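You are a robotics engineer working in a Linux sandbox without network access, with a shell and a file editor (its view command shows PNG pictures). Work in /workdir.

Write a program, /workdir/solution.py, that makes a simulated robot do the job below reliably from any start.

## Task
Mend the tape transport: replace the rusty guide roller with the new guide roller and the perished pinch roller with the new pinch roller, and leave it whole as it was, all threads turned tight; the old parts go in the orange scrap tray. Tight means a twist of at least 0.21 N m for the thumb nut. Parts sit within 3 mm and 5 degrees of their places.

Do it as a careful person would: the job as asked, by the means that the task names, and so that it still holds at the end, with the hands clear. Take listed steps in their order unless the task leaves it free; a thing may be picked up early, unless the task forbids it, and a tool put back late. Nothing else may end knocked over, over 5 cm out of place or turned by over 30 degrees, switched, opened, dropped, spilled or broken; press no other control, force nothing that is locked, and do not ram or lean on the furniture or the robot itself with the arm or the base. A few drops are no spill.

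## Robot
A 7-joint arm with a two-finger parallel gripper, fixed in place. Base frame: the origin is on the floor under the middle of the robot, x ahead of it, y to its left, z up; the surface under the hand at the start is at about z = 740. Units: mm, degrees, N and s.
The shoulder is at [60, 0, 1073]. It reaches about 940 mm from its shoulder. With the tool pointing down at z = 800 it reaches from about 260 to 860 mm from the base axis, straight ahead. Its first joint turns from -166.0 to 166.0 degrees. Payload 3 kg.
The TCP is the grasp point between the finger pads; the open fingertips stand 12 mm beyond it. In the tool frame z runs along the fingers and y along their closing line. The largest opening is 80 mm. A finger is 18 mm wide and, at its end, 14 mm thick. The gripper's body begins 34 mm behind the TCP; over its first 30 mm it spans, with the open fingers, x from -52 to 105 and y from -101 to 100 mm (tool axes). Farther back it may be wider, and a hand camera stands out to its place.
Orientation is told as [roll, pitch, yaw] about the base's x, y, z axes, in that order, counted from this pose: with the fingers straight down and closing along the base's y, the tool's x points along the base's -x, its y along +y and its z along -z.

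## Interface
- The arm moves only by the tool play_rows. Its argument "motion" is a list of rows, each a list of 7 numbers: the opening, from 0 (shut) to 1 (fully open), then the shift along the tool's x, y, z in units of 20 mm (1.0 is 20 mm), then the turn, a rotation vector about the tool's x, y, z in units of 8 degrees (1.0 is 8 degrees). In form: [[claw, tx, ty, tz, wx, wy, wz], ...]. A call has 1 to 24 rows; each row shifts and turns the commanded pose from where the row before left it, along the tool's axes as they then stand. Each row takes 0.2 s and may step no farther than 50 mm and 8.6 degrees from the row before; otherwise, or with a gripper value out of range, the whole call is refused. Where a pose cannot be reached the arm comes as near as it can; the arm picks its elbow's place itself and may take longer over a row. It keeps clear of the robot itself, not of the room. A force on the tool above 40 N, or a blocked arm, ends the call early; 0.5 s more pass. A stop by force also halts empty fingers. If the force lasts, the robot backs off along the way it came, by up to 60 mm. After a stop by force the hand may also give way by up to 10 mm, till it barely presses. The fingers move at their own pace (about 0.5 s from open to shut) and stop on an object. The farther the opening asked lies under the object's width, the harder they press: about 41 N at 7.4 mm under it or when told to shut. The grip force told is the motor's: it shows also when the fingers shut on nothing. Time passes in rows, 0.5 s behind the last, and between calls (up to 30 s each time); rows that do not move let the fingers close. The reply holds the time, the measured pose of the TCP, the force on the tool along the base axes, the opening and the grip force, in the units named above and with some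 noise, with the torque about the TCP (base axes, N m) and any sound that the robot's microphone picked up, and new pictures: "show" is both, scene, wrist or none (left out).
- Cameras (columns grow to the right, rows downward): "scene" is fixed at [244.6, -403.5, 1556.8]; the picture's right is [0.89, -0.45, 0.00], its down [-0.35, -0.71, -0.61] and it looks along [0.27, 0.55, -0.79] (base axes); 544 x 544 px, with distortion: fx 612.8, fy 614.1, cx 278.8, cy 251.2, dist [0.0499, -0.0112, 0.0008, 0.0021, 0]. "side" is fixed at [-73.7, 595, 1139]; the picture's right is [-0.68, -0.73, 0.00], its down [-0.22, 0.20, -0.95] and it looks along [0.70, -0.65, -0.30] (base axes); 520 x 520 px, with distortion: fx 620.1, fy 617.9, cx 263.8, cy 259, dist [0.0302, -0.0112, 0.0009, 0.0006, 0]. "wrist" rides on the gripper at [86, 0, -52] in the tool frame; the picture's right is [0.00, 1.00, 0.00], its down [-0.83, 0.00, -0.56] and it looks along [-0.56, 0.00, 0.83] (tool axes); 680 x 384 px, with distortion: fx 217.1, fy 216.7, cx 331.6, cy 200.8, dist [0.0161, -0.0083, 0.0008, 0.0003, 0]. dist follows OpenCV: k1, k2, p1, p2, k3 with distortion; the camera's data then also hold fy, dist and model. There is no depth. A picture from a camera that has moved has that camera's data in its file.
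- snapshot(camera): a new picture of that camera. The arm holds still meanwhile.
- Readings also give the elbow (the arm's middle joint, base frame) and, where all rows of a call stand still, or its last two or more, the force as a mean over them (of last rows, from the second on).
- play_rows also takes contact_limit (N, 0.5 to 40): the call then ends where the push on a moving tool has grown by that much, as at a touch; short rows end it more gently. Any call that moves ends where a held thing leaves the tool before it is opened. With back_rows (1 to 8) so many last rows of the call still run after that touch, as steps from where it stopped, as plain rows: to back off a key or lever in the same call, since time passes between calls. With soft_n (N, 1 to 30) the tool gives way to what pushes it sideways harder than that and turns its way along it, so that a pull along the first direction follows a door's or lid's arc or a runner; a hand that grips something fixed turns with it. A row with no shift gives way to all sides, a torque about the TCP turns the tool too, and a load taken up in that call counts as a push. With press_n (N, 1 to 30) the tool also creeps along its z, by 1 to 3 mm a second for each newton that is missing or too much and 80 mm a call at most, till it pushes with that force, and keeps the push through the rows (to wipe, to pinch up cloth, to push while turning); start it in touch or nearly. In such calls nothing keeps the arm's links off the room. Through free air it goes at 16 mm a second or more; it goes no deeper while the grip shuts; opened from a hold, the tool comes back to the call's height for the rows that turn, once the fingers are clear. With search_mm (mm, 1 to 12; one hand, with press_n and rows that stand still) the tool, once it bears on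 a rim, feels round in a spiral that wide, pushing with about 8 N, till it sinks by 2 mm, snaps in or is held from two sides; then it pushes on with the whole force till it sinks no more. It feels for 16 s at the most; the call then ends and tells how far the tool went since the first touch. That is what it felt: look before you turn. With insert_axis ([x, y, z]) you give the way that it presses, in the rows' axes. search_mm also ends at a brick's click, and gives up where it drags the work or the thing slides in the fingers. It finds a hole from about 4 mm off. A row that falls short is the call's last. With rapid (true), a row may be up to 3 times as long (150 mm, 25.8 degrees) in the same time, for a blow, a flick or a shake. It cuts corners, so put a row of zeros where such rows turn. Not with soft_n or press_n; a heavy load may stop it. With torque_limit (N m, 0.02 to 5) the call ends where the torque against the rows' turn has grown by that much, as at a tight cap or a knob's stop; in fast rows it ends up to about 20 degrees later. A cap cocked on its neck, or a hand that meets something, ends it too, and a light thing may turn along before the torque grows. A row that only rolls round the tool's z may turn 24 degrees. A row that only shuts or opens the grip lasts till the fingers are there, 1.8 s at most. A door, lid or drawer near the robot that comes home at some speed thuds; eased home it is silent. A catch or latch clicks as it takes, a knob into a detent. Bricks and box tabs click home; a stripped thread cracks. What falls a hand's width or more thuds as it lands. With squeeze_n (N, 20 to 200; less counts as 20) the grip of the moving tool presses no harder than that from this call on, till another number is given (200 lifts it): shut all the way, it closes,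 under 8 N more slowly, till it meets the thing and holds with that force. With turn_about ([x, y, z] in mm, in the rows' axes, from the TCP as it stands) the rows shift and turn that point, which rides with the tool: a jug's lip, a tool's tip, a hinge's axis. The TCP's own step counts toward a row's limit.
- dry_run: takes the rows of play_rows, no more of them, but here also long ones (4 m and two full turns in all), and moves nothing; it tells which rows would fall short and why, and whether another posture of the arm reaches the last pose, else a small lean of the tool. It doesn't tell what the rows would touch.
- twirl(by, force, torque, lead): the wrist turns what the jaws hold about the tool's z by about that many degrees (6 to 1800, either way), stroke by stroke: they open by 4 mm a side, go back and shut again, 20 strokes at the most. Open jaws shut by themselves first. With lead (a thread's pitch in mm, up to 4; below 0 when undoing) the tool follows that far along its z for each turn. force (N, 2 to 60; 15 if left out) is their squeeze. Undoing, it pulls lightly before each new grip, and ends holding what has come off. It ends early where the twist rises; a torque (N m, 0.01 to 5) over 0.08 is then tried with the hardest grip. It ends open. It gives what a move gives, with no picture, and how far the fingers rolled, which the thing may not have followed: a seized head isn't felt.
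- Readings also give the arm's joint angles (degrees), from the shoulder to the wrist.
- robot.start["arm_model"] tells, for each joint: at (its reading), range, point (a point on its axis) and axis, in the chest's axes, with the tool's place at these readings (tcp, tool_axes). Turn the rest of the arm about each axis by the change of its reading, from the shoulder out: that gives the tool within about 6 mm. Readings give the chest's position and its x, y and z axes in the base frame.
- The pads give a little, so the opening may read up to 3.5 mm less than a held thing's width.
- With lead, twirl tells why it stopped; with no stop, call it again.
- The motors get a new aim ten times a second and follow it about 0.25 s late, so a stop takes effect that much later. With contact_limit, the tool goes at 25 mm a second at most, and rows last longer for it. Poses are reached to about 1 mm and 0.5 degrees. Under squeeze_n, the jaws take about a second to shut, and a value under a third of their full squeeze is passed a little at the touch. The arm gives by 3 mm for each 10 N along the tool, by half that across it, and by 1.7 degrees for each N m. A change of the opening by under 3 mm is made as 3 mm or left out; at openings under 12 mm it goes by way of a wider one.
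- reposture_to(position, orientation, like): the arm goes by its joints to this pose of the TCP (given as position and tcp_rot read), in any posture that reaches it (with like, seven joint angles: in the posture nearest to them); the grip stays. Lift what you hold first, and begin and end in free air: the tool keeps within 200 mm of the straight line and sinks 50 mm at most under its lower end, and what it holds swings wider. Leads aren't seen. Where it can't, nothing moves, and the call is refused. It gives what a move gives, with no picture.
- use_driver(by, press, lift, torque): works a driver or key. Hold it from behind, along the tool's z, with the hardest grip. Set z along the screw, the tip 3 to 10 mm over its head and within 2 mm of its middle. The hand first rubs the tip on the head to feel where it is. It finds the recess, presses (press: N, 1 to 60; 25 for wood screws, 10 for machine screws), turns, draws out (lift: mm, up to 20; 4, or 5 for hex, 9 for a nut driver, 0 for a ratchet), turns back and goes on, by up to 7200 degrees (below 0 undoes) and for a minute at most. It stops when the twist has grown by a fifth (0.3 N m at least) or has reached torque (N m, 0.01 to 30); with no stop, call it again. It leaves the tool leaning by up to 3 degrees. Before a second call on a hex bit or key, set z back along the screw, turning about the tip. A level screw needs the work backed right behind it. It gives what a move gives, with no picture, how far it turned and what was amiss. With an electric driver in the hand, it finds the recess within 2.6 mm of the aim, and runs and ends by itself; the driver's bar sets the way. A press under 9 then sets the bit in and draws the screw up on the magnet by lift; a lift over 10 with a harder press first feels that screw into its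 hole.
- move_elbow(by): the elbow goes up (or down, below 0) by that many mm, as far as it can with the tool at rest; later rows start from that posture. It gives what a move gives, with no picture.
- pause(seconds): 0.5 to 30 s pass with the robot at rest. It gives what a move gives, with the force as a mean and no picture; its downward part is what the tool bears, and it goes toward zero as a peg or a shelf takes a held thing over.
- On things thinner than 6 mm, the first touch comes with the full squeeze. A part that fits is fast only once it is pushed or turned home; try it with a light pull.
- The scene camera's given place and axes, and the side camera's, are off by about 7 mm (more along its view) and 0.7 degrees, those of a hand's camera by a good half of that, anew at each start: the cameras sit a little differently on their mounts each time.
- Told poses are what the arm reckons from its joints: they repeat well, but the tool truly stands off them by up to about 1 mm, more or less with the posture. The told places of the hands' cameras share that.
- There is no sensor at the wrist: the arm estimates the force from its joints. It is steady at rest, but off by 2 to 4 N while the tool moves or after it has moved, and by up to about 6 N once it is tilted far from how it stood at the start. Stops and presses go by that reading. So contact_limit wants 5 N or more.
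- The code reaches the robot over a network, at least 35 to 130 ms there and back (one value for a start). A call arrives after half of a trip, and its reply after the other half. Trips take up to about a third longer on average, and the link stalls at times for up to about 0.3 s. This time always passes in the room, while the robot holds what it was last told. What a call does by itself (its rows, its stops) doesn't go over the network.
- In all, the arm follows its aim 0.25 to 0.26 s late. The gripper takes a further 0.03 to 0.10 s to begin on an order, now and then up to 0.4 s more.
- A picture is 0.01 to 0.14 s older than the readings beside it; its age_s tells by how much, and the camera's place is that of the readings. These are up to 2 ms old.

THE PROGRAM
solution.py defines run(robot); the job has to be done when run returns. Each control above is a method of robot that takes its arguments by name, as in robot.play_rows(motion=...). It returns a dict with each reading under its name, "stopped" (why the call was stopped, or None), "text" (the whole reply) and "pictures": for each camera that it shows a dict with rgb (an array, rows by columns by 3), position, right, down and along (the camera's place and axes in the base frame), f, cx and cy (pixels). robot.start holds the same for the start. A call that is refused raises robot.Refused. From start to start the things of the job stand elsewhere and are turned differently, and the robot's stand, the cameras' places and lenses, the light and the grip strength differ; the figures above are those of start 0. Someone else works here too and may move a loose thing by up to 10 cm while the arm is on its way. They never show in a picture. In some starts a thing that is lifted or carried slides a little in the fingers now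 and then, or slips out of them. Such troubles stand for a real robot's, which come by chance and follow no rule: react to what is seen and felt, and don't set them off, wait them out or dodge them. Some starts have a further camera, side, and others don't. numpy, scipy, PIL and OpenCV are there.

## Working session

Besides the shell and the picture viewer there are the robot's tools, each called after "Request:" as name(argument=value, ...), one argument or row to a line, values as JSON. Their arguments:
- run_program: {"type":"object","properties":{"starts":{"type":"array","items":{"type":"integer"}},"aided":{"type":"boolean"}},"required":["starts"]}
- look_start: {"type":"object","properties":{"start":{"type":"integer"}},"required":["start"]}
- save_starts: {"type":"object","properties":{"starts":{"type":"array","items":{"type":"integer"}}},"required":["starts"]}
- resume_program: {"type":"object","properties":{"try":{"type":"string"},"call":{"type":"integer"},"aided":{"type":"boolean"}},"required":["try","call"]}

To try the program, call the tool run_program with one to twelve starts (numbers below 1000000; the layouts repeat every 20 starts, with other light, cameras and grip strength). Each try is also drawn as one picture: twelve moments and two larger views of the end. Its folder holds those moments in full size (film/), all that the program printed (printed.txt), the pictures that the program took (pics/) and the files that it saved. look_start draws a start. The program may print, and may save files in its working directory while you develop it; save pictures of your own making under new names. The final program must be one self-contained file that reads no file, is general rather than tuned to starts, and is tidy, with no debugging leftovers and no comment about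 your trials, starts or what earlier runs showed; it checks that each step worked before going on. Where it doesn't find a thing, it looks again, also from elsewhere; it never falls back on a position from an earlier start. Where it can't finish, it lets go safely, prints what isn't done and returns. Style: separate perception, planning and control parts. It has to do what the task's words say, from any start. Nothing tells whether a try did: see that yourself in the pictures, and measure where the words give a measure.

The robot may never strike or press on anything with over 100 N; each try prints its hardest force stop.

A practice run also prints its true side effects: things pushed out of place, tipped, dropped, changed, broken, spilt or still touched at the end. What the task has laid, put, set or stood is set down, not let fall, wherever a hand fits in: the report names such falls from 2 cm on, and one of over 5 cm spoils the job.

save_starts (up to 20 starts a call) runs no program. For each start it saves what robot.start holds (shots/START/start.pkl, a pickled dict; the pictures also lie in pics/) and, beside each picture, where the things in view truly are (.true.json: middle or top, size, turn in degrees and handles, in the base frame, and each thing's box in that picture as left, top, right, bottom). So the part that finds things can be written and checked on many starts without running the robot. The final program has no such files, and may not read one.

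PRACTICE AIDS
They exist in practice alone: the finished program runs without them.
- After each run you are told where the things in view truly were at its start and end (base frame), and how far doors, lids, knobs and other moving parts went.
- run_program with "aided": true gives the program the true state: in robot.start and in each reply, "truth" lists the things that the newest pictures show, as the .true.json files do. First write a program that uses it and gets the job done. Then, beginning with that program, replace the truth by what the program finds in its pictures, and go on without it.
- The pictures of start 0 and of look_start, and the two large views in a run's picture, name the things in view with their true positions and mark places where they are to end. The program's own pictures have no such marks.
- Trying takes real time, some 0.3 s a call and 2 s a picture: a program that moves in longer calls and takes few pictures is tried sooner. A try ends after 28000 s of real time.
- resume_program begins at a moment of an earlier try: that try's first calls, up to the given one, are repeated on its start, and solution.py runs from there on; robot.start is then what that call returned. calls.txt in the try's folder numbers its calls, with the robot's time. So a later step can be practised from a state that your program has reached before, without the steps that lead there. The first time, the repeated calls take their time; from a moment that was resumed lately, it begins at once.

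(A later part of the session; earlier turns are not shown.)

Request:
run_program(
  starts=[0,1,2,3,4,5,7,9,10,12,16,18],
  aided=true,
)

```text
start 0: the program ran to its end; ended at 82 s after 67 calls; force stops 0; side effects: none; picture: runs/006_start0/film.png
truly, at the start (base frame, mm): guide roller middle [509.0, 327.0, 761.0], turned 131.0 degrees; pinch roller middle [535.0, 250.0, 761.0], turned -90.0 degrees; roller bridge middle [501.0, 50.0, 803.0], turned -90.0 degrees; thumb nut middle [501.0, 50.0, 814.0], turned -90.0 degrees; rusty guide roller middle [501.0, 96.0, 786.0], turned -90.0 degrees; perished pinch roller middle [501.0, 4.0, 786.0], turned -90.0 degrees; orange scrap tray top [528.0, -192.0, 744.0], turned -87.0 degrees; roller board middle [525.0, 280.0, 750.0], turned -90.0 degrees; tape transport plate middle [535.0, 50.0, 777.0], turned -90.0 degrees
truly, at the end (base frame, mm): guide roller middle [509.0, 327.0, 761.0], turned 131.0 degrees; pinch roller middle [535.0, 250.0, 761.0], turned -90.0 degrees; roller bridge middle [501.0, 50.0, 803.0], turned -90.0 degrees; thumb nut middle [501.0, 50.0, 814.0], turned -90.0 degrees; rusty guide roller middle [501.0, 96.0, 786.0], turned -90.0 degrees; perished pinch roller middle [501.0, 4.0, 786.0], turned -90.0 degrees; orange scrap tray top [528.0, -192.0, 744.0], turned -87.0 degrees; tape transport plate middle [535.0, 50.0, 777.0], turned -90.0 degrees; roller board middle [525.0, 280.0, 750.0], turned -90.0 degrees; scrap tray middle [528.0, -192.0, 755.0], turned -87.0 degrees; tape transport leaflet middle [815.0, 50.0, 873.0], turned -90.0 degrees
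0.3, -0.2, 0.2] F [-2.6, -4.8, -1.1] T [0.46, -0.3, 0.02] w 80.1 0.1 stop None {}
 t 22.0 aim [535. 270. 860.] pos [535.8, 269.9, 860.8] [-0.1, -0.1, 90.1] F [-1.8, -4.2, 1.0] T [0.51, -0.22, -0.05] w 80.1 0.2 stop None {}
 t 25.1 aim [529. 327. 860.] pos [528.9, 327.2, 860.4] [0.3, 0.3, -0.1] F [-1.3, -3.6, 1.2] T [0.34, -0.21, 0.01] w 80.1 0.1 stop None {}
 t 28.1 aim [509. 347. 860.] pos [508.3, 346.4, 859.6] [-0.3, 0.1, 90.4] F [-2.0, -2.6, 0.3] T [0.26, -0.25, -0.12] w 80.1 0.0 stop None {}
 t 31.2 aim [501.  50. 854.] pos [500.4, 50.3, 854.0] [0.1, 0.0, -0.4] F [-3.0, -3.0, 1.1] T [0.21, -0.23, -0.1] w 80.1 0.0 stop None {}
step 1 0.1 [-0.1 -0.1 -0.1] [-0.1, 0.0, -0.2]
step 1 0.1 [0. 0. 0.] [-0.1, 0.0, -0.2]
step 1 0.1 [0. 0. 0.] [-0.1, 0.0, -0.2]
step 1 0.2 [0. 0. 0.] [-0.1, 0.0, -0.2]
step 1 0.2 [0. 0. 0.] [-0.1, 0.0, -0.2]
step 1 -0.1 [0. 0. 0.] [-0.1, 0.0, -0.2]
step 1 -0.1 [0. 0. 0.] [-0.1, 0.0, -0.2]
step 1 -0.1 [0. 0. 0.] [-0.1, 0.0, -0.2]
step 1 -0.2 [0. 0. 0.] [-0.1, 0.0, -0.2]
step 1 -0.2 [0. 0. 0.] [-0.1, 0.0, -0.2]
step 1 0.4 [0. 0. 0.] [-0.1, 0.0, -0.2]
step 1 -0.4 [0. 0. 0.] [-0.1, 0.0, -0.2]
step 1 0.8 [0. 0. 0.] [-0.1, 0.0, -0.2]
step 1 -0.8 [0. 0. 0.] [-0.1, 0.0, -0.2]
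step 2 0.1 [0. 0. 0.] [-0.1, 0.0, -0.2]
step 2 0.1 [0. 0. 0.] [-0.1, 0.0, -0.2]
step 2 0.1 [0. 0. 0.] [-0.1, 0.0, -0.2]
step 2 0.2 [0. 0. 0.] [-0.1, 0.0, -0.2]
step 2 0.2 [ 0.4  1.1 -0.2] [-0.1, 0.0, -0.2]
step 2 -0.1 [ 0.  -0.1  0. ] [-0.1, 0.0, -0.2]
step 2 -0.1 [0. 0. 0.] [-0.1, 0.0, -0.2]
step 2 -0.1 [-0.6 -0.8  0.2] [-0.1, 0.0, -0.2]
step 2 -0.2 [0. 0. 0.] [-0.1, 0.0, -0.2]
step 2 -0.2 [0. 0. 0.] [-0.1, 0.0, -0.2]
step 2 0.4 [0. 0. 0.] [-0.1, 0.0, -0.2]
step 2 -0.4 [0. 0. 0.] [-0.1, 0.0, -0.2]
step 2 0.8 [0.6 0.9 0. ] [-0.1, 0.0, -0.2]
step 2 -0.8 [-0.4 -1.1 -0.2] [-0.1, 0.0, -0.2]
down 10 [ 0.   0.3 -5.4] [0.0, -0.1, -0.2] [-1.6, -1.6, 0.6]
down 10 [  0.2   0.2 -11.8] [-0.1, 0.0, -0.2] [-2.2, -1.0, 0.7]
down 10 [  0.2   0.3 -17.6] [-0.1, -0.1, -0.2] [-0.8, -2.3, 1.8]
pause [  0.    0.3 -17.6] [-0.1, 0.0, -0.2]
down 3 [ 0.2 -0.1 -6.7] [-0.1, 0.0, -0.2] [-1.5, -1.7, 3.1]
down 3 [  0.   -0.1 -12.1] [-0.1, 0.0, -0.2] [-2.7, -1.7, 0.6]
down 3 [  0.3   0.1 -17.9] [-0.1, -0.1, -0.2] [-0.1, -1.8, 1.8]
pause [  0.2   0.1 -18.1] [-0.1, 0.0, -0.2]
down 1 [ 0.2  0.  -6.6] [-0.1, 0.0, -0.2] [-2.3, -1.2, 1.0]
down 1 [ -0.2  -0.2 -12.7] [-0.1, 0.0, -0.2] [-2.5, -2.2, 1.9]
down 1 [  0.3  -0.2 -18.7] [-0.1, 0.0, -0.2] [-2.5, -1.8, 2.7]
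pause [  0.3  -0.2 -18.6] [-0.1, 0.0, -0.2]

start 1: the program ran to its end; ended at 29 s after 20 calls; force stops 0; side effects: none; picture: runs/006_start1/film.png
truly, at the start (base frame, mm): guide roller middle [213.0, 524.0, 761.0], turned 84.0 degrees; pinch roller middle [305.0, 470.0, 761.0], turned -84.0 degrees; roller bridge middle [425.0, 354.0, 803.0], turned -45.0 degrees; thumb nut middle [425.0, 354.0, 814.0], turned -45.0 degrees; rusty guide roller middle [392.0, 387.0, 786.0], turned -45.0 degrees; perished pinch roller middle [457.0, 322.0, 786.0], turned -45.0 degrees; orange scrap tray top [626.0, 208.0, 744.0], turned -63.0 degrees; tape transport plate middle [449.0, 378.0, 777.0], turned -45.0 degrees; roller board middle [288.0, 518.0, 750.0], turned -43.0 degrees; scrap tray middle [626.0, 208.0, 755.0], turned -63.0 degrees
truly, at the end (base frame, mm): guide roller middle [213.0, 524.0, 761.0], turned 84.0 degrees; pinch roller middle [305.0, 470.0, 761.0], turned -84.0 degrees; roller bridge middle [425.0, 354.0, 803.0], turned -45.0 degrees; thumb nut middle [425.0, 354.0, 814.0], turned -45.0 degrees; rusty guide roller middle [392.0, 387.0, 786.0], turned -45.0 degrees; perished pinch roller middle [457.0, 322.0, 786.0], turned -45.0 degrees; orange scrap tray top [626.0, 208.0, 744.0], turned -63.0 degrees; roller board middle [288.0, 518.0, 750.0], turned -43.0 degrees; tape transport plate middle [449.0, 378.0, 777.0], turned -45.0 degrees; tape transport leaflet middle [647.0, 576.0, 873.0], turned -45.0 degrees
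high t 1.8 aim [ 425.  354. 1000.] pos [425.3, 354.6, 999.4] [0.0, 0.2, 45.3] F [-2.8, -1.0, 0.4] T [0.05, -0.36, 0.07] w 80.0 0.2 stop None {}
 t 2.8 aim [449. 378. 944.] pos [448.9, 377.5, 944.1] [0.0, -0.2, 44.6] F [-2.2, -0.9, 0.4] T [0.1, -0.23, -0.07] w 80.0 0.1 stop None {}
 t 5.4 aim [435.6 364.6 864. ] pos [435.3, 364.9, 863.7] [-0.1, -0.1, -24.9] F [0.6, 0.1, 0.9] T [-0.04, 0.14, 0.07] w 80.0 0.0 stop None {}
 t 8.2 aim [435.6 364.6 864. ] pos [435.2, 365.3, 864.1] [0.1, -0.3, 55.2] F [-1.6, -1.0, 0.6] T [-0.05, -0.2, -0.15] w 80.0 0.0 stop None {}
 t 10.9 aim [425. 354. 864.] pos [424.9, 353.6, 863.9] [-0.1, 0.0, 135.0] F [-2.1, -0.4, 1.1] T [-0.02, -0.21, 0.05] w 80.0 0.1 stop None {}
 t 13.7 aim [425. 354. 864.] pos [425.7, 353.2, 864.5] [0.2, -0.2, -150.1] F [-1.2, 0.4, 0.4] T [-0.09, -0.25, -0.13] w 80.0 0.0 stop None {}
 t 17.2 aim [425. 354. 894.] pos [425.0, 354.8, 894.4] [0.2, -0.1, 105.0] F [-3.3, 0.0, -0.3] T [-0.18, -0.38, -0.18] w 80.0 0.0 stop None {}
 t 19.5 aim [319.1 484.1 860. ] pos [318.3, 484.3, 859.4] [-0.2, -0.3, 44.8] F [-2.6, -1.2, 1.4] T [0.02, -0.27, -0.03] w 80.0 0.1 stop None {}
 t 22.6 aim [290.9 484.1 860. ] pos [290.9, 484.0, 860.7] [0.3, 0.1, 135.6] F [-0.6, 0.4, 1.3] T [-0.12, -0.12, -0.04] w 80.0 0.1 stop None {}
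 t 25.9 aim [227.1 538.1 860. ] pos [227.7, 538.3, 859.9] [0.4, 0.1, 44.5] F [-2.4, -0.6, -0.1] T [0.01, -0.24, 0.0] w 80.0 0.0 stop None {}
 t 29.1 aim [198.9 538.1 860. ] pos [199.3, 538.7, 859.9] [-0.3, 0.1, 135.3] F [-1.6, 0.7, 0.5] T [-0.2, -0.28, 0.02] w 80.0 0.0 stop None {}

start 2: the program ran to its end; ended at 28 s after 20 calls; force stops 0; side effects: none; picture: runs/006_start2/film.png
truly, at the start (base frame, mm): guide roller middle [513.0, 262.0, 761.0], turned 150.0 degrees; pinch roller middle [501.0, 156.0, 758.0], turned -127.0 degrees; roller bridge middle [501.0, 0.0, 803.0], turned -90.0 degrees; thumb nut middle [501.0, 0.0, 814.0], turned -90.0 degrees; rusty guide roller middle [501.0, 46.0, 786.0], turned -90.0 degrees; perished pinch roller middle [501.0, -46.0, 786.0], turned -90.0 degrees; orange scrap tray top [533.0, -254.0, 744.0], turned -93.0 degrees; scrap tray middle [533.0, -254.0, 755.0], turned -93.0 degrees; tape transport plate middle [535.0, 0.0, 777.0], turned -90.0 degrees; red patch lead middle [679.0, -435.0, 743.0]; pole board middle [600.0, -341.0, 653.0], turned -90.0 degrees
truly, at the end (base frame, mm): guide roller middle [513.0, 262.0, 761.0], turned 150.0 degrees; pinch roller middle [501.0, 156.0, 758.0], turned -127.0 degrees; roller bridge middle [501.0, 0.0, 803.0], turned -90.0 degrees; thumb nut middle [501.0, 0.0, 814.0], turned -90.0 degrees; rusty guide roller middle [501.0, 46.0, 786.0], turned -90.0 degrees; perished pinch roller middle [501.0, -46.0, 786.0], turned -90.0 degrees; orange scrap tray top [533.0, -254.0, 744.0], turned -93.0 degrees; roller board middle [525.0, 230.0, 750.0], turned -90.0 degrees; tape transport plate middle [535.0, 0.0, 777.0], turned -90.0 degrees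; tape transport leaflet middle [815.0, 0.0, 873.0], turned -90.0 degrees
high t 2.0 aim [ 501.    0. 1000.] pos [501.9, 0.5, 999.4] [-0.2, 0.1, 0.0] F [-2.5, -0.7, -0.5] T [0.04, -0.38, -0.1] w 80.0 0.0 stop None {}
 t 2.9 aim [535.   0. 944.] pos [534.3, -0.7, 944.7] [0.0, 0.1, 0.0] F [-2.7, 0.3, 0.4] T [0.05, -0.38, -0.07] w 80.0 0.1 stop None {}
 t 5.3 aim [516.   0. 864.] pos [516.5, 0.3, 863.0] [0.2, 0.0, -70.3] F [-0.5, -1.2, 0.5] T [0.15, -0.07, 0.06] w 80.0 0.0 stop None {}
 t 8.1 aim [516.   0. 864.] pos [515.7, 0.5, 864.2] [0.2, 0.2, 10.3] F [-1.7, 1.5, -0.9] T [-0.09, -0.14, 0.1] w 80.0 0.0 stop None {}
 t 10.7 aim [501.   0. 864.] pos [501.2, -0.9, 864.1] [-0.2, -0.1, 90.2] F [1.1, 1.5, -0.9] T [0.02, 0.23, -0.1] w 80.0 0.0 stop None {}
 t 13.3 aim [501.   0. 864.] pos [500.5, 0.8, 864.4] [0.3, 0.2, 165.2] F [-1.2, 1.3, 0.0] T [0.02, -0.11, 0.06] w 80.0 0.1 stop None {}
 t 16.7 aim [501.   0. 894.] pos [501.5, 0.2, 893.7] [0.2, 0.1, 59.7] F [-1.2, 0.4, -1.4] T [0.22, -0.07, -0.09] w 80.0 0.0 stop None {}
 t 18.9 aim [521. 156. 860.] pos [521.5, 155.7, 860.7] [0.0, -0.3, -0.2] F [-0.5, 0.9, -0.7] T [0.06, 0.06, -0.12] w 80.0 0.1 stop None {}
 t 21.9 aim [501. 176. 860.] pos [500.7, 176.3, 859.4] [0.0, -0.1, 90.3] F [-0.5, -0.5, -0.5] T [0.2, 0.04, -0.01] w 80.0 0.0 stop None {}
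 t 24.9 aim [533. 262. 860.] pos [533.3, 260.9, 859.2] [-0.1, 0.3, -0.3] F [-0.8, 1.3, 0.2] T [0.05, -0.05, 0.05] w 80.0 0.0 stop None {}
 t 27.9 aim [513. 282. 860.] pos [513.1, 282.8, 860.7] [-0.2, 0.1, 90.5] F [-1.2, 0.1, 0.6] T [0.14, -0.13, 0.15] w 80.0 0.0 stop None {}

start 3: the program ran to its end; ended at 29 s after 20 calls; force stops 0; side effects: none; picture: runs/006_start3/film.png
truly, at the start (base frame, mm): guide roller middle [485.0, 214.0, 761.0], turned -90.0 degrees; pinch roller middle [469.0, 108.0, 759.0], turned -150.0 degrees; roller bridge middle [451.0, -50.0, 803.0], turned -90.0 degrees; thumb nut middle [451.0, -50.0, 814.0], turned -90.0 degrees; rusty guide roller middle [451.0, -4.0, 786.0], turned -90.0 degrees; perished pinch roller middle [451.0, -96.0, 786.0], turned -90.0 degrees; orange scrap tray top [471.0, -276.0, 744.0], turned -98.0 degrees; scrap tray middle [471.0, -276.0, 755.0], turned -98.0 degrees; tape transport plate middle [485.0, -50.0, 777.0], turned -90.0 degrees; red patch lead middle [629.0, -485.0, 743.0]
truly, at the end (base frame, mm): guide roller middle [485.0, 214.0, 761.0], turned -90.0 degrees; pinch roller middle [469.0, 108.0, 759.0], turned -150.0 degrees; roller bridge middle [451.0, -50.0, 803.0], turned -90.0 degrees; thumb nut middle [451.0, -50.0, 814.0], turned -90.0 degrees; rusty guide roller middle [451.0, -4.0, 786.0], turned -90.0 degrees; perished pinch roller middle [451.0, -96.0, 786.0], turned -90.0 degrees; orange scrap tray top [471.0, -276.0, 744.0], turned -98.0 degrees; roller board middle [475.0, 180.0, 750.0], turned -90.0 degrees; tape transport plate middle [485.0, -50.0, 777.0], turned -90.0 degrees; tape transport leaflet middle [765.0, -50.0, 873.0],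 turned -90.0 degrees
high t 1.8 aim [ 451.  -50. 1000.] pos [451.1, -49.5, 1000.6] [-0.2, 0.1, 0.0] F [-1.4, -1.2, 0.8] T [0.2, -0.19, 0.16] w 80.0 0.0 stop None {}
 t 2.8 aim [485. -50. 944.] pos [484.9, -50.7, 944.6] [0.3, -0.1, 0.0] F [-1.1, -0.5, 1.5] T [0.25, 0.01, 0.1] w 80.0 0.0 stop None {}
 t 5.3 aim [466. -50. 864.] pos [466.2, -50.2, 862.1] [0.0, 0.0, -70.4] F [0.1, 1.0, 1.2] T [-0.09, 0.18, 0.04] w 80.0 0.0 stop None {}
 t 8.2 aim [466. -50. 864.] pos [466.2, -49.8, 864.7] [0.0, 0.0, 10.7] F [0.2, 0.1, 0.1] T [0.2, 0.04, -0.07] w 80.0 0.0 stop None {}
 t 10.9 aim [451. -50. 864.] pos [451.1, -49.6, 864.4] [-0.2, 0.0, 90.0] F [1.3, 0.4, 1.7] T [0.14, 0.3, -0.01] w 80.0 0.1 stop None {}
 t 13.7 aim [451. -50. 864.] pos [451.0, -49.2, 864.5] [0.2, -0.1, 164.9] F [0.3, -0.3, 1.8] T [0.11, 0.15, -0.09] w 80.0 0.0 stop None {}
 t 17.2 aim [451. -50. 894.] pos [451.3, -50.3, 893.1] [0.0, 0.1, 59.7] F [-0.7, -1.0, 0.6] T [0.29, -0.06, -0.03] w 80.0 0.2 stop None {}
 t 19.4 aim [489. 108. 860.] pos [488.7, 108.2, 860.7] [0.2, 0.1, 0.0] F [-1.1, -1.2, 1.6] T [0.36, -0.03, 0.06] w 80.0 0.1 stop None {}
 t 22.5 aim [469. 128. 860.] pos [469.0, 127.8, 860.2] [-0.1, 0.0, 90.2] F [1.8, -1.6, 0.9] T [0.19, 0.24, -0.01] w 80.0 0.0 stop None {}
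 t 25.6 aim [505. 214. 860.] pos [504.7, 212.9, 859.5] [-0.3, 0.2, -0.3] F [-0.4, -0.3, 2.3] T [0.18, -0.13, 0.05] w 80.0 0.1 stop None {}
 t 28.7 aim [485. 234. 860.] pos [485.2, 234.6, 859.7] [-0.3, -0.1, 90.1] F [1.0, 0.3, 0.1] T [0.19, 0.17, -0.1] w 80.0 0.1 stop None {}

start 4: the program ran to its end; ended at 30 s after 20 calls; force stops 0; side effects: none; picture: runs/006_start4/film.png
truly, at the start (base frame, mm): guide roller middle [199.0, 542.0, 758.0], turned -95.0 degrees; pinch roller middle [163.0, 664.0, 756.0], turned -145.0 degrees; roller bridge middle [354.0, 425.0, 803.0], turned -45.0 degrees; thumb nut middle [354.0, 425.0, 814.0], turned -45.0 degrees; rusty guide roller middle [322.0, 457.0, 786.0], turned -45.0 degrees; perished pinch roller middle [387.0, 392.0, 786.0], turned -45.0 degrees; orange scrap tray top [539.0, 286.0, 744.0], turned -68.0 degrees; roller board middle [216.0, 607.0, 750.0], turned -41.0 degrees; tape transport plate middle [378.0, 449.0, 777.0], turned -45.0 degrees
truly, at the end (base frame, mm): guide roller middle [199.0, 542.0, 758.0], turned -95.0 degrees; pinch roller middle [163.0, 664.0, 756.0], turned -145.0 degrees; roller bridge middle [354.0, 425.0, 803.0], turned -45.0 degrees; thumb nut middle [354.0, 425.0, 814.0], turned -45.0 degrees; rusty guide roller middle [322.0, 457.0, 786.0], turned -45.0 degrees; perished pinch roller middle [387.0, 392.0, 786.0], turned -45.0 degrees; orange scrap tray top [539.0, 286.0, 744.0], turned -68.0 degrees; roller board middle [216.0, 607.0, 750.0], turned -41.0 degrees; tape transport plate middle [378.0, 449.0, 777.0], turned -45.0 degrees; tape transport leaflet middle [576.0, 647.0, 873.0], turned -45.0 degrees
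high t 1.8 aim [ 354.  425. 1000.] pos [354.0, 424.3, 1000.2] [0.2, 0.0, 45.4] F [3.0, 1.0, -1.3] T [0.22, 0.62, 0.0] w 80.0 0.0 stop None {}
 t 2.9 aim [378. 449. 944.] pos [378.9, 448.7, 943.8] [0.1, 0.0, 44.7] F [0.6, 1.1, -2.6] T [-0.05, 0.26, 0.1] w 80.0 0.0 stop None {}
 t 5.6 aim [364.6 435.6 864. ] pos [364.1, 435.8, 863.6] [0.0, -0.4, -25.2] F [2.6, 0.4, -0.2] T [0.18, 0.35, 0.16] w 80.0 0.1 stop None {}
 t 8.6 aim [364.6 435.6 864. ] pos [364.9, 435.4, 863.4] [-0.1, 0.1, 55.1] F [0.0, 0.5, -2.1] T [0.31, 0.31, 0.04] w 80.0 0.1 stop None {}
 t 11.3 aim [354. 425. 864.] pos [353.5, 425.1, 864.5] [0.1, -0.2, 135.2] F [0.2, 2.7, -0.1] T [-0.12, 0.38, 0.14] w 80.0 0.1 stop None {}
 t 14.2 aim [354. 425. 864.] pos [353.9, 425.1, 864.9] [0.1, 0.0, -150.1] F [1.2, 1.0, -1.8] T [0.14, 0.45, 0.05] w 80.0 0.1 stop None {}
 t 17.8 aim [354. 425. 894.] pos [353.3, 424.7, 893.9] [0.0, -0.4, 104.8] F [0.4, 1.4, -2.3] T [-0.09, 0.35, -0.16] w 80.0 0.0 stop None {}
 t 20.1 aim [177.1 678.1 860. ] pos [176.5, 678.5, 859.3] [-0.4, -0.1, 44.9] F [0.0, -0.6, -1.9] T [0.25, 0.17, 0.08] w 80.0 0.0 stop None {}
 t 23.2 aim [148.9 678.1 860. ] pos [149.9, 677.4, 860.2] [-0.1, 0.0, 135.8] F [1.4, -0.5, -2.6] T [0.17, 0.24, -0.18] w 80.0 0.0 stop None {}
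 t 26.4 aim [213.1 556.1 860. ] pos [211.7, 556.1, 860.5] [0.4, 0.3, 44.2] F [-0.3, 1.1, -0.6] T [0.07, 0.23, 0.01] w 80.0 0.0 stop None {}
 t 29.6 aim [184.9 556.1 860. ] pos [184.4, 555.6, 859.6] [-0.1, 0.2, 135.5] F [1.8, 0.7, -1.0] T [0.1, 0.39, -0.13] w 80.0 0.1 stop None {}

start 5: the program ran to its end; ended at 86 s after 67 calls; force stops 0; side effects: none; picture: runs/006_start5/film.png
truly, at the start (base frame, mm): guide roller middle [475.0, 259.0, 761.0], turned -61.0 degrees; pinch roller middle [462.0, 349.0, 758.0], turned 117.0 degrees; roller bridge middle [501.0, 50.0, 803.0], turned -90.0 degrees; thumb nut middle [501.0, 50.0, 814.0], turned -90.0 degrees; rusty guide roller middle [501.0, 96.0, 786.0], turned -90.0 degrees; perished pinch roller middle [501.0, 4.0, 786.0], turned -90.0 degrees; orange scrap tray top [523.0, -206.0, 744.0], turned -105.0 degrees; scrap tray middle [523.0, -206.0, 755.0], turned -105.0 degrees; tape transport plate middle [535.0, 50.0, 777.0], turned -90.0 degrees
truly, at the end (base frame, mm): guide roller middle [475.0, 259.0, 761.0], turned -61.0 degrees; pinch roller middle [462.0, 349.0, 758.0], turned 117.0 degrees; roller bridge middle [501.0, 50.0, 803.0], turned -90.0 degrees; thumb nut middle [501.0, 50.0, 814.0], turned -90.0 degrees; rusty guide roller middle [501.0, 96.0, 786.0], turned -90.0 degrees; perished pinch roller middle [501.0, 4.0, 786.0], turned -90.0 degrees; orange scrap tray top [523.0, -206.0, 744.0], turned -105.0 degrees; tape transport plate middle [535.0, 50.0, 777.0], turned -90.0 degrees; scrap tray middle [523.0, -206.0, 755.0], turned -105.0 degrees; roller board middle [521.0, 309.0, 750.0], turned -91.0 degrees; tape transport leaflet middle [815.0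, 50.0, 873.0], turned -90.0 degrees
.1 stop None {}
 t 22.9 aim [462. 369. 860.] pos [461.6, 368.1, 860.6] [0.0, -0.4, 90.3] F [1.5, 0.1, -0.6] T [0.02, 0.1, -0.2] w 80.0 0.1 stop None {}
 t 26.0 aim [495. 259. 860.] pos [495.1, 259.1, 859.8] [-0.2, 0.2, -0.2] F [-0.7, 0.1, 0.4] T [-0.07, -0.16, -0.07] w 80.0 0.0 stop None {}
 t 29.1 aim [475. 279. 860.] pos [475.2, 279.1, 860.3] [-0.1, 0.1, 90.2] F [0.1, 1.5, -1.8] T [-0.05, 0.1, -0.01] w 80.0 0.1 stop None {}
 t 32.4 aim [501.  50. 854.] pos [500.0, 49.6, 853.4] [-0.1, -0.1, -0.3] F [0.1, 0.6, -0.1] T [0.02, 0.21, -0.08] w 80.0 0.0 stop None {}
step 1 0.1 [0.2 0.2 0.2] [-0.2, -0.2, -0.1]
step 1 0.1 [ 0.   0.  -0.1] [-0.2, -0.2, -0.1]
step 1 0.1 [0. 0. 0.] [-0.2, -0.2, -0.1]
step 1 0.2 [0. 0. 0.] [-0.2, -0.2, -0.1]
step 1 0.2 [0. 0. 0.] [-0.2, -0.2, -0.1]
step 1 -0.1 [0. 0. 0.] [-0.2, -0.2, -0.1]
step 1 -0.1 [0. 0. 0.] [-0.2, -0.2, -0.1]
step 1 -0.1 [0. 0. 0.] [-0.2, -0.2, -0.1]
step 1 -0.2 [0. 0. 0.] [-0.2, -0.2, -0.1]
step 1 -0.2 [0. 0. 0.] [-0.2, -0.2, -0.1]
step 1 0.4 [0. 0. 0.] [-0.2, -0.2, -0.1]
step 1 -0.4 [0. 0. 0.] [-0.2, -0.2, -0.1]
step 1 0.8 [-0.7 -0.2 -0.1] [-0.2, -0.2, -0.1]
step 1 -0.8 [0.9 0.4 0. ] [-0.2, -0.2, -0.1]
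step 2 0.1 [0. 0. 0.] [-0.2, -0.2, -0.1]
step 2 0.1 [0. 0. 0.] [-0.2, -0.2, -0.1]
step 2 0.1 [0. 0. 0.] [-0.2, -0.2, -0.1]
step 2 0.2 [0. 0. 0.] [-0.2, -0.2, -0.1]
step 2 0.2 [-0.2  0.9  0.3] [-0.2, -0.2, -0.1]
step 2 -0.1 [ 0.  -0.1  0. ] [-0.2, -0.2, -0.1]
step 2 -0.1 [0.1 0.  0. ] [-0.2, -0.2, -0.1]
step 2 -0.1 [-0.1  0.   0. ] [-0.2, -0.2, -0.1]
step 2 -0.2 [ 0.2 -0.8 -0.3] [-0.2, -0.2, -0.1]
step 2 -0.2 [0.  0.  0.1] [-0.2, -0.2, -0.1]
step 2 0.4 [ 0.   0.  -0.1] [-0.2, -0.2, -0.1]
step 2 -0.4 [0.  0.  0.1] [-0.2, -0.2, -0.1]
step 2 0.8 [-0.5  0.9  0.1] [-0.2, -0.2, -0.1]
step 2 -0.8 [ 0.6 -0.8 -0.1] [-0.2, -0.2, -0.1]
down 10 [ 0.   0.  -6.2] [-0.2, -0.2, -0.1] [-1.2, -1.6, 0.7]
down 10 [  0.1   0.  -12.4] [-0.2, -0.1, -0.1] [-0.8, -0.8, -0.2]
down 10 [  0.2   0.  -17.6] [-0.2, -0.2, -0.1] [-0.7, -1.8, -0.8]
pause [  0.1  -0.1 -18. ] [-0.2, -0.2, -0.1]
down 3 [ 1.   0.2 -6. ] [-0.2, -0.2, -0.1] [0.2, 0.1, -0.7]
down 3 [  0.9   0.1 -12.1] [-0.2, -0.1, -0.1] [1.3, 0.9, -1.9]
down 3 [  0.9   0.  -17.8] [-0.2, -0.2, -0.1] [0.3, 1.3, -2.1]
pause [  0.7   0.  -17.7] [-0.2, -0.2, -0.1]
down 1 [ 0.2  0.2 -6.4] [-0.2, -0.2, -0.1] [0.8, 1.2, -0.7]
down 1 [  0.   -0.1 -12.1] [-0.2, -0.2, -0.1] [0.0, 1.8, -0.3]
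down 1 [  0.3  -0.3 -18.4] [-0.2, -0.1, -0.1] [1.5, 1.6, -0.3]
pause [  0.3  -0.3 -18.2] [-0.2, -0.2, -0.1]

start 7: the program ran to its end; ended at 29 s after 20 calls; force stops 0; side effects: none; picture: runs/006_start7/film.png
truly, at the start (base frame, mm): guide roller middle [177.0, 551.0, 758.0], turned 90.0 degrees; pinch roller middle [227.0, 497.0, 757.0], turned 38.0 degrees; roller bridge middle [390.0, 390.0, 803.0], turned -45.0 degrees; thumb nut middle [390.0, 390.0, 814.0], turned -45.0 degrees; rusty guide roller middle [357.0, 422.0, 786.0], turned -45.0 degrees; perished pinch roller middle [422.0, 357.0, 786.0], turned -45.0 degrees; orange scrap tray top [620.0, 211.0, 744.0], turned -49.0 degrees; roller board middle [247.0, 563.0, 750.0], turned -46.0 degrees; tape transport plate middle [414.0, 414.0, 777.0], turned -45.0 degrees
truly, at the end (base frame, mm): guide roller middle [177.0, 551.0, 758.0], turned 90.0 degrees; pinch roller middle [227.0, 497.0, 757.0], turned 38.0 degrees; roller bridge middle [390.0, 390.0, 803.0], turned -45.0 degrees; thumb nut middle [390.0, 390.0, 814.0], turned -45.0 degrees; rusty guide roller middle [357.0, 422.0, 786.0], turned -45.0 degrees; perished pinch roller middle [422.0, 357.0, 786.0], turned -45.0 degrees; orange scrap tray top [620.0, 211.0, 744.0], turned -49.0 degrees; roller board middle [247.0, 563.0, 750.0], turned -46.0 degrees; tape transport plate middle [414.0, 414.0, 777.0], turned -45.0 degrees; tape transport leaflet middle [611.0, 611.0, 873.0], turned -45.0 degrees
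high t 2.5 aim [ 390.  390. 1000.] pos [389.4, 390.0, 999.9] [-0.1, 0.0, 44.8] F [0.1, 0.1, -0.4] T [-0.05, -0.07, -0.09] w 80.1 0.0 stop None {}
 t 4.2 aim [414. 414. 944.] pos [414.6, 414.4, 944.3] [0.3, -0.1, 45.4] F [-0.2, 0.1, -1.3] T [-0.08, -0.15, 0.11] w 80.1 0.0 stop None {}
 t 6.6 aim [400.6 400.6 864. ] pos [400.2, 399.9, 864.3] [-0.2, -0.3, -25.3] F [-0.8, -2.4, -0.6] T [0.09, -0.09, -0.1] w 80.1 0.0 stop None {}
 t 9.4 aim [400.6 400.6 864. ] pos [400.9, 401.1, 864.1] [0.2, -0.1, 55.2] F [-0.5, -0.4, -1.2] T [0.03, -0.07, -0.1] w 80.1 0.1 stop None {}
 t 12.0 aim [390. 390. 864.] pos [390.1, 390.0, 864.1] [0.2, 0.2, 135.1] F [1.8, 0.5, 1.2] T [-0.2, 0.11, -0.13] w 80.1 0.0 stop None {}
 t 14.6 aim [390. 390. 864.] pos [389.5, 389.8, 864.0] [-0.1, 0.2, -150.1] F [0.1, -0.1, -0.9] T [0.02, -0.22, -0.12] w 80.1 0.1 stop None {}
 t 18.0 aim [390. 390. 894.] pos [390.1, 390.1, 893.6] [-0.1, -0.1, 104.8] F [-1.4, -0.3, 0.1] T [0.16, -0.06, -0.12] w 80.1 0.1 stop None {}
 t 20.2 aim [241.1 511.1 860. ] pos [240.8, 511.1, 859.5] [-0.3, 0.2, 45.2] F [0.8, -0.1, -2.4] T [-0.03, -0.09, -0.13] w 80.1 0.0 stop None {}
 t 23.2 aim [212.9 511.1 860. ] pos [213.0, 511.6, 859.9] [0.1, 0.1, 135.0] F [-0.5, 0.2, -0.3] T [-0.08, -0.16, -0.06] w 80.1 0.0 stop None {}
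 t 26.2 aim [191.1 565.1 860. ] pos [191.6, 565.2, 860.3] [0.3, 0.0, 44.7] F [-1.2, 1.0, 1.3] T [-0.13, -0.12, -0.28] w 80.1 0.0 stop None {}
 t 29.2 aim [162.9 565.1 860. ] pos [162.5, 564.4, 860.1] [-0.1, 0.2, 135.2] F [0.5, 0.9, -1.1] T [-0.15, 0.05, -0.09] w 80.1 0.0 stop None {}

start 9: the program ran to its end; ended at 29 s after 20 calls; force stops 0; side effects: none; picture: runs/006_start9/film.png
truly, at the start (base frame, mm): guide roller middle [256.0, 546.0, 761.0], turned -47.0 degrees; pinch roller middle [200.0, 597.0, 759.0], turned 54.0 degrees; roller bridge middle [425.0, 425.0, 803.0], turned -45.0 degrees; thumb nut middle [425.0, 425.0, 814.0], turned -45.0 degrees; rusty guide roller middle [392.0, 457.0, 786.0], turned -45.0 degrees; perished pinch roller middle [457.0, 392.0, 786.0], turned -45.0 degrees; orange scrap tray top [642.0, 250.0, 744.0], turned -62.0 degrees; tape transport plate middle [449.0, 449.0, 777.0], turned -45.0 degrees; roller board middle [277.0, 596.0, 750.0], turned -49.0 degrees; tape transport leaflet middle [647.0, 647.0, 873.0], turned -45.0 degrees
truly, at the end (base frame, mm): guide roller middle [256.0, 546.0, 761.0], turned -47.0 degrees; pinch roller middle [200.0, 597.0, 759.0], turned 54.0 degrees; roller bridge middle [425.0, 425.0, 803.0], turned -45.0 degrees; thumb nut middle [425.0, 425.0, 814.0], turned -45.0 degrees; rusty guide roller middle [392.0, 457.0, 786.0], turned -45.0 degrees; perished pinch roller middle [457.0, 392.0, 786.0], turned -45.0 degrees; orange scrap tray top [642.0, 250.0, 744.0], turned -62.0 degrees; roller board middle [277.0, 596.0, 750.0], turned -49.0 degrees; tape transport plate middle [449.0, 449.0, 777.0], turned -45.0 degrees; tape transport leaflet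 middle [647.0, 647.0, 873.0], turned -45.0 degrees
high t 1.8 aim [ 425.  425. 1000.] pos [425.6, 425.0, 1000.3] [-0.1, 0.1, 45.1] F [-0.9, 1.4, -0.6] T [-0.28, 0.21, 0.18] w 80.0 0.1 stop None {}
 t 2.8 aim [449. 449. 944.] pos [448.8, 449.3, 944.7] [0.0, -0.1, 45.0] F [-0.2, 1.5, -0.2] T [-0.29, -0.19, -0.01] w 80.0 0.1 stop None {}
 t 5.2 aim [435.6 435.6 864. ] pos [435.3, 435.1, 862.2] [0.0, 0.1, -25.4] F [-0.2, 0.1, -0.4] T [0.09, 0.04, -0.09] w 80.0 0.1 stop None {}
 t 8.1 aim [435.6 435.6 864. ] pos [435.4, 435.3, 865.2] [-0.3, 0.1, 55.4] F [-0.3, -0.1, -1.2] T [-0.07, -0.01, 0.01] w 80.0 0.0 stop None {}
 t 10.8 aim [425. 425. 864.] pos [425.6, 425.3, 863.8] [0.1, 0.0, 134.9] F [1.1, 1.1, -0.2] T [-0.32, 0.28, -0.15] w 80.0 0.0 stop None {}
 t 13.6 aim [425. 425. 864.] pos [424.8, 425.3, 864.5] [-0.2, 0.2, -149.8] F [0.9, 0.9, -0.9] T [-0.39, 0.13, -0.16] w 80.0 0.1 stop None {}
 t 17.1 aim [425. 425. 894.] pos [424.6, 424.9, 893.8] [-0.2, -0.1, 104.9] F [-0.2, 0.7, -0.4] T [-0.27, -0.02, -0.04] w 80.0 0.0 stop None {}
 t 19.3 aim [214.1 611.1 860. ] pos [214.7, 611.3, 860.6] [-0.1, 0.4, 44.6] F [0.3, 0.1, 0.0] T [-0.14, -0.02, -0.03] w 80.0 0.1 stop None {}
 t 22.4 aim [185.9 611.1 860. ] pos [185.0, 611.4, 859.5] [0.1, -0.1, 135.4] F [0.5, 0.5, -1.3] T [-0.03, 0.06, 0.04] w 80.0 0.1 stop None {}
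 t 25.5 aim [270.1 560.1 860. ] pos [270.6, 559.8, 859.9] [0.2, -0.1, 45.0] F [-0.8, 0.7, -0.4] T [-0.21, -0.08, 0.01] w 80.0 0.2 stop None {}
 t 28.6 aim [241.9 560.1 860. ] pos [241.5, 560.4, 859.9] [-0.3, 0.1, 135.1] F [1.4, 1.2, -1.5] T [-0.2, 0.26, -0.07] w 80.0 0.1 stop None {}

start 10: the program ran to its end; ended at 30 s after 20 calls; force stops 0; side effects: none; picture: runs/006_start10/film.png
truly, at the start (base frame, mm): guide roller middle [587.0, -182.0, 761.0], turned 45.0 degrees; pinch roller middle [559.0, -127.0, 757.0], turned 54.0 degrees; roller bridge middle [354.0, -354.0, 803.0], turned -135.0 degrees; thumb nut middle [354.0, -354.0, 814.0], turned -135.0 degrees; rusty guide roller middle [387.0, -322.0, 786.0], turned -135.0 degrees; perished pinch roller middle [322.0, -387.0, 786.0], turned -135.0 degrees; orange scrap tray top [204.0, -548.0, 744.0], turned -129.0 degrees; roller board middle [534.0, -208.0, 750.0], turned -135.0 degrees; tape transport plate middle [378.0, -378.0, 777.0], turned -135.0 degrees
truly, at the end (base frame, mm): guide roller middle [587.0, -182.0, 761.0], turned 45.0 degrees; pinch roller middle [559.0, -127.0, 757.0], turned 54.0 degrees; roller bridge middle [354.0, -354.0, 803.0], turned -135.0 degrees; thumb nut middle [354.0, -354.0, 814.0], turned -135.0 degrees; rusty guide roller middle [387.0, -322.0, 786.0], turned -135.0 degrees; perished pinch roller middle [322.0, -387.0, 786.0], turned -135.0 degrees; orange scrap tray top [204.0, -548.0, 744.0], turned -129.0 degrees; roller board middle [534.0, -208.0, 750.0], turned -135.0 degrees; tape transport plate middle [378.0, -378.0, 777.0], turned -135.0 degrees; tape transport leaflet middle [576.0, -576.0, 873.0], turned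 -135.0 degrees
high t 2.3 aim [ 354. -354. 1000.] pos [353.5, -354.3, 1000.4] [0.0, 0.0, -45.0] F [0.0, 0.1, -0.6] T [-0.08, 0.01, -0.02] w 80.1 0.0 stop None {}
 t 3.4 aim [ 378. -378.  944.] pos [377.7, -378.0, 944.1] [0.0, 0.0, -44.9] F [-0.1, -1.5, -1.4] T [0.23, -0.02, 0.04] w 80.1 0.1 stop None {}
 t 5.9 aim [ 364.6 -364.6  864. ] pos [365.9, -364.3, 862.9] [0.2, -0.2, -115.3] F [0.2, -0.1, -0.4] T [0.17, -0.12, 0.0] w 80.1 0.1 stop None {}
 t 8.9 aim [ 364.6 -364.6  864. ] pos [364.9, -365.0, 864.7] [-0.1, 0.1, -34.9] F [0.2, -0.7, -1.0] T [0.06, 0.07, 0.0] w 80.1 0.1 stop None {}
 t 11.6 aim [ 354. -354.  864.] pos [353.5, -353.9, 863.4] [0.3, -0.2, 45.0] F [-0.4, 0.0, -1.0] T [0.1, -0.09, -0.18] w 80.1 0.0 stop None {}
 t 14.3 aim [ 354. -354.  864.] pos [353.1, -353.7, 864.0] [0.1, 0.1, 120.0] F [-0.4, -0.3, -0.9] T [-0.03, -0.27, -0.11] w 80.1 0.1 stop None {}
 t 17.9 aim [ 354. -354.  894.] pos [354.2, -354.5, 894.3] [-0.1, 0.0, 15.0] F [0.0, 0.5, -1.4] T [0.12, -0.03, -0.04] w 80.1 0.1 stop None {}
 t 20.1 aim [ 573.1 -141.1  860. ] pos [573.5, -140.4, 861.1] [-0.1, 0.1, -45.2] F [-0.4, -0.6, -1.4] T [0.1, -0.09, -0.07] w 80.1 0.1 stop None {}
 t 23.2 aim [ 573.1 -112.9  860. ] pos [572.9, -112.9, 859.1] [0.0, -0.3, 45.6] F [-1.4, -0.9, -1.4] T [0.14, -0.16, 0.05] w 80.1 0.0 stop None {}
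 t 26.3 aim [ 601.1 -196.1  860. ] pos [601.1, -196.3, 860.7] [0.0, 0.0, -45.4] F [0.4, -0.1, 0.1] T [0.04, 0.1, 0.04] w 80.1 0.0 stop None {}
 t 29.4 aim [ 601.1 -167.9  860. ] pos [600.7, -167.7, 858.9] [0.1, 0.2, 45.4] F [0.4, -1.2, -0.2] T [0.09, -0.08, 0.0] w 80.1 0.1 stop None {}

start 12: the program ran to its end; ended at 31 s after 20 calls; force stops 0; side effects: none; picture: runs/006_start12/film.png
truly, at the start (base frame, mm): guide roller middle [221.0, 542.0, 761.0], turned 50.0 degrees; pinch roller middle [313.0, 464.0, 758.0], turned -15.0 degrees; roller bridge middle [425.0, 354.0, 803.0], turned -45.0 degrees; thumb nut middle [425.0, 354.0, 814.0], turned -45.0 degrees; rusty guide roller middle [392.0, 387.0, 786.0], turned -45.0 degrees; perished pinch roller middle [457.0, 322.0, 786.0], turned -45.0 degrees; orange scrap tray top [632.0, 209.0, 744.0], turned -35.0 degrees; roller board middle [279.0, 534.0, 750.0], turned -45.0 degrees
truly, at the end (base frame, mm): guide roller middle [221.0, 542.0, 761.0], turned 50.0 degrees; pinch roller middle [313.0, 464.0, 758.0], turned -15.0 degrees; roller bridge middle [425.0, 354.0, 803.0], turned -45.0 degrees; thumb nut middle [425.0, 354.0, 814.0], turned -45.0 degrees; rusty guide roller middle [392.0, 387.0, 786.0], turned -45.0 degrees; perished pinch roller middle [457.0, 322.0, 786.0], turned -45.0 degrees; orange scrap tray top [632.0, 209.0, 744.0], turned -35.0 degrees; roller board middle [279.0, 534.0, 750.0], turned -45.0 degrees; tape transport plate middle [449.0, 378.0, 777.0], turned -45.0 degrees; tape transport leaflet middle [647.0, 576.0, 873.0], turned -45.0 degrees
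high t 3.0 aim [ 425.  354. 1000.] pos [424.9, 354.6, 1000.0] [0.1, -0.1, 45.2] F [-1.5, 0.4, -0.5] T [-0.28, -0.19, 0.17] w 79.9 0.0 stop None {}
 t 4.1 aim [449. 378. 944.] pos [448.2, 377.5, 943.0] [0.0, 0.3, 44.7] F [-1.1, -0.7, -1.3] T [-0.19, -0.29, 0.24] w 79.9 0.1 stop None {}
 t 6.7 aim [435.6 364.6 864. ] pos [436.5, 365.2, 864.4] [0.0, -0.2, -24.8] F [1.8, 2.1, -1.7] T [-0.44, 0.25, 0.3] w 79.9 0.0 stop None {}
 t 10.2 aim [435.6 364.6 864. ] pos [436.0, 363.5, 863.8] [-0.2, -0.1, 54.8] F [-0.3, -1.1, -1.6] T [-0.03, 0.07, 0.25] w 79.9 0.0 stop None {}
 t 13.1 aim [425. 354. 864.] pos [424.9, 354.4, 864.6] [-0.3, -0.3, 135.5] F [0.3, -0.1, -1.2] T [-0.11, -0.04, 0.07] w 79.9 0.0 stop None {}
 t 15.9 aim [425. 354. 864.] pos [424.5, 354.1, 863.5] [0.1, -0.2, -150.3] F [-0.3, 0.5, -2.7] T [-0.22, 0.09, 0.21] w 79.9 0.1 stop None {}
 t 19.5 aim [425. 354. 894.] pos [424.4, 353.9, 893.9] [0.2, 0.1, 104.8] F [-1.2, -0.5, -2.3] T [-0.17, -0.09, 0.14] w 79.9 0.1 stop None {}
 t 21.7 aim [327.1 478.1 860. ] pos [327.3, 478.5, 860.9] [-0.3, 0.1, 44.9] F [-0.5, 1.0, -1.6] T [-0.18, 0.02, 0.35] w 79.9 0.0 stop None {}
 t 24.8 aim [298.9 478.1 860. ] pos [298.7, 478.3, 859.3] [-0.2, -0.3, 135.5] F [0.5, 0.0, -0.3] T [-0.03, 0.34, 0.07] w 79.9 0.0 stop None {}
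 t 28.0 aim [235.1 556.1 860. ] pos [235.2, 555.6, 859.6] [-0.1, -0.2, 44.7] F [1.8, 1.5, -1.0] T [-0.42, 0.26, 0.2] w 79.9 0.1 stop None {}
 t 31.1 aim [206.9 556.1 860. ] pos [206.7, 556.1, 859.8] [0.1, -0.1, 135.5] F [-1.0, 0.0, -2.2] T [-0.03, -0.07, 0.3] w 79.9 0.0 stop None {}

start 16: the program ran to its end; ended at 29 s after 20 calls; force stops 0; side effects: none; picture: runs/006_start16/film.png
truly, at the start (base frame, mm): guide roller middle [200.0, 572.0, 752.0], turned -42.0 degrees; pinch roller middle [91.0, 650.0, 761.0], turned 135.0 degrees; roller bridge middle [319.0, 460.0, 803.0], turned -45.0 degrees; thumb nut middle [319.0, 460.0, 814.0], turned -45.0 degrees; rusty guide roller middle [286.0, 493.0, 786.0], turned -45.0 degrees; perished pinch roller middle [351.0, 428.0, 786.0], turned -45.0 degrees; orange scrap tray top [547.0, 281.0, 744.0], turned -25.0 degrees; tape transport plate middle [343.0, 484.0, 777.0], turned -45.0 degrees; roller board middle [136.0, 663.0, 750.0], turned -51.0 degrees
truly, at the end (base frame, mm): guide roller middle [200.0, 572.0, 752.0], turned -42.0 degrees; pinch roller middle [91.0, 650.0, 761.0], turned 135.0 degrees; roller bridge middle [319.0, 460.0, 803.0], turned -45.0 degrees; thumb nut middle [319.0, 460.0, 814.0], turned -45.0 degrees; rusty guide roller middle [286.0, 493.0, 786.0], turned -45.0 degrees; perished pinch roller middle [351.0, 428.0, 786.0], turned -45.0 degrees; orange scrap tray top [547.0, 281.0, 744.0], turned -25.0 degrees; roller board middle [136.0, 663.0, 750.0], turned -51.0 degrees; tape transport plate middle [343.0, 484.0, 777.0], turned -45.0 degrees; tape transport leaflet middle [541.0, 682.0, 873.0], turned -45.0 degrees
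high t 1.9 aim [ 319.  460. 1000.] pos [319.3, 459.5, 999.7] [-0.1, 0.3, 45.1] F [-2.0, -0.8, 1.7] T [0.09, -0.3, 0.22] w 80.0 0.1 stop None {}
 t 2.9 aim [343. 484. 944.] pos [343.2, 484.9, 944.4] [0.1, -0.2, 45.1] F [0.2, -1.2, 1.0] T [0.16, -0.03, 0.11] w 80.0 0.1 stop None {}
 t 5.4 aim [329.6 470.6 864. ] pos [329.4, 470.5, 864.0] [0.1, -0.1, -25.5] F [0.3, -0.6, 1.3] T [0.05, 0.08, 0.26] w 80.0 0.1 stop None {}
 t 8.3 aim [329.6 470.6 864. ] pos [329.5, 470.3, 863.8] [-0.1, -0.1, 55.3] F [-1.3, -0.1, 0.1] T [-0.01, -0.21, 0.23] w 80.0 0.1 stop None {}
 t 11.0 aim [319. 460. 864.] pos [319.3, 460.6, 864.2] [0.1, -0.2, 135.3] F [-0.2, 0.8, 0.3] T [-0.11, -0.08, 0.18] w 80.0 0.1 stop None {}
 t 13.7 aim [319. 460. 864.] pos [319.3, 459.4, 864.2] [-0.2, -0.2, -150.3] F [0.3, 0.7, -0.1] T [-0.07, 0.07, 0.24] w 80.0 0.1 stop None {}
 t 17.1 aim [319. 460. 894.] pos [318.7, 459.6, 893.7] [-0.4, 0.2, 104.8] F [0.5, -0.6, -0.2] T [0.01, 0.0, 0.19] w 80.0 0.1 stop None {}
 t 19.4 aim [105.1 664.1 860. ] pos [104.5, 663.8, 861.0] [0.3, 0.2, 45.0] F [0.5, -0.7, -0.1] T [0.03, 0.09, 0.13] w 80.0 0.1 stop None {}
 t 22.4 aim [ 76.9 664.1 860. ] pos [76.8, 664.0, 860.0] [0.1, 0.2, 135.5] F [-0.7, 0.6, 0.3] T [-0.01, -0.02, 0.1] w 80.0 0.1 stop None {}
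 t 25.5 aim [214.1 586.1 860. ] pos [213.9, 585.7, 860.3] [0.3, -0.3, 44.6] F [-2.1, 0.7, 0.8] T [-0.07, -0.17, 0.13] w 80.0 0.2 stop None {}
 t 28.6 aim [185.9 586.1 860. ] pos [185.1, 585.8, 859.6] [0.4, 0.2, 135.0] F [-0.3, -1.1, -0.3] T [0.06, -0.02, 0.28] w 80.0 0.1 stop None {}

start 18: the program ran to its end; ended at 29 s after 20 calls; force stops 0; side effects: none; picture: runs/006_start18/film.png
truly, at the start (base frame, mm): guide roller middle [242.0, 590.0, 761.0], turned 66.0 degrees; pinch roller middle [251.0, 479.0, 759.0], turned -37.0 degrees; roller bridge middle [425.0, 354.0, 803.0], turned -45.0 degrees; thumb nut middle [425.0, 354.0, 814.0], turned -45.0 degrees; rusty guide roller middle [392.0, 387.0, 786.0], turned -45.0 degrees; perished pinch roller middle [457.0, 322.0, 786.0], turned -45.0 degrees; orange scrap tray top [603.0, 208.0, 744.0], turned -25.0 degrees; roller board middle [275.0, 535.0, 750.0], turned -44.0 degrees
truly, at the end (base frame, mm): guide roller middle [242.0, 590.0, 761.0], turned 66.0 degrees; pinch roller middle [251.0, 479.0, 759.0], turned -37.0 degrees; roller bridge middle [425.0, 354.0, 803.0], turned -45.0 degrees; thumb nut middle [425.0, 354.0, 814.0], turned -45.0 degrees; rusty guide roller middle [392.0, 387.0, 786.0], turned -45.0 degrees; perished pinch roller middle [457.0, 322.0, 786.0], turned -45.0 degrees; orange scrap tray top [603.0, 208.0, 744.0], turned -25.0 degrees; roller board middle [275.0, 535.0, 750.0], turned -44.0 degrees; tape transport plate middle [449.0, 378.0, 777.0], turned -45.0 degrees; tape transport leaflet middle [647.0, 576.0, 873.0], turned -45.0 degrees
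high t 2.5 aim [ 425.  354. 1000.] pos [425.6, 353.9, 999.3] [0.3, 0.1, 45.1] F [-0.3, 0.7, -0.3] T [0.02, 0.12, 0.01] w 80.2 0.1 stop None {}
 t 3.5 aim [449. 378. 944.] pos [449.0, 378.0, 944.0] [-0.3, 0.1, 45.0] F [-0.3, 0.2, -0.3] T [0.05, -0.02, 0.09] w 80.2 0.2 stop None {}
 t 5.9 aim [435.6 364.6 864. ] pos [435.9, 364.7, 864.0] [0.2, 0.1, -25.4] F [1.0, -0.6, 1.7] T [0.05, 0.12, 0.16] w 80.2 0.0 stop None {}
 t 8.8 aim [435.6 364.6 864. ] pos [435.9, 365.1, 864.3] [0.0, 0.1, 55.7] F [-1.1, -0.6, 1.0] T [0.11, -0.12, 0.13] w 80.2 0.0 stop None {}
 t 11.4 aim [425. 354. 864.] pos [424.5, 354.2, 863.8] [-0.1, 0.3, 134.8] F [-0.6, 0.4, -0.4] T [0.12, -0.01, 0.09] w 80.2 0.0 stop None {}
 t 14.0 aim [425. 354. 864.] pos [425.7, 354.2, 864.6] [-0.1, -0.1, -149.8] F [1.2, -0.9, 0.8] T [0.13, 0.2, 0.07] w 80.2 0.1 stop None {}
 t 17.4 aim [425. 354. 894.] pos [424.5, 353.2, 894.0] [-0.3, -0.4, 104.7] F [-1.2, -0.9, 0.6] T [0.08, -0.04, -0.07] w 80.2 0.0 stop None {}
 t 19.6 aim [265.1 493.1 860. ] pos [265.7, 493.1, 858.8] [-0.3, 0.4, 44.9] F [-1.1, -0.5, 0.4] T [0.14, -0.09, 0.16] w 80.2 0.1 stop None {}
 t 22.6 aim [236.9 493.1 860. ] pos [236.2, 493.5, 860.0] [-0.3, -0.2, 135.1] F [-0.6, -1.2, 0.1] T [0.07, -0.06, 0.11] w 80.2 0.1 stop None {}
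 t 25.7 aim [256.1 604.1 860. ] pos [256.4, 604.2, 860.1] [0.0, 0.2, 44.8] F [-0.7, -1.1, -0.6] T [0.15, -0.08, 0.1] w 80.2 0.1 stop None {}
 t 28.7 aim [227.9 604.1 860. ] pos [227.3, 603.7, 860.4] [-0.2, 0.0, 135.3] F [-0.5, -0.4, -0.8] T [0.14, -0.04, 0.08] w 80.2 0.1 stop None {}
```

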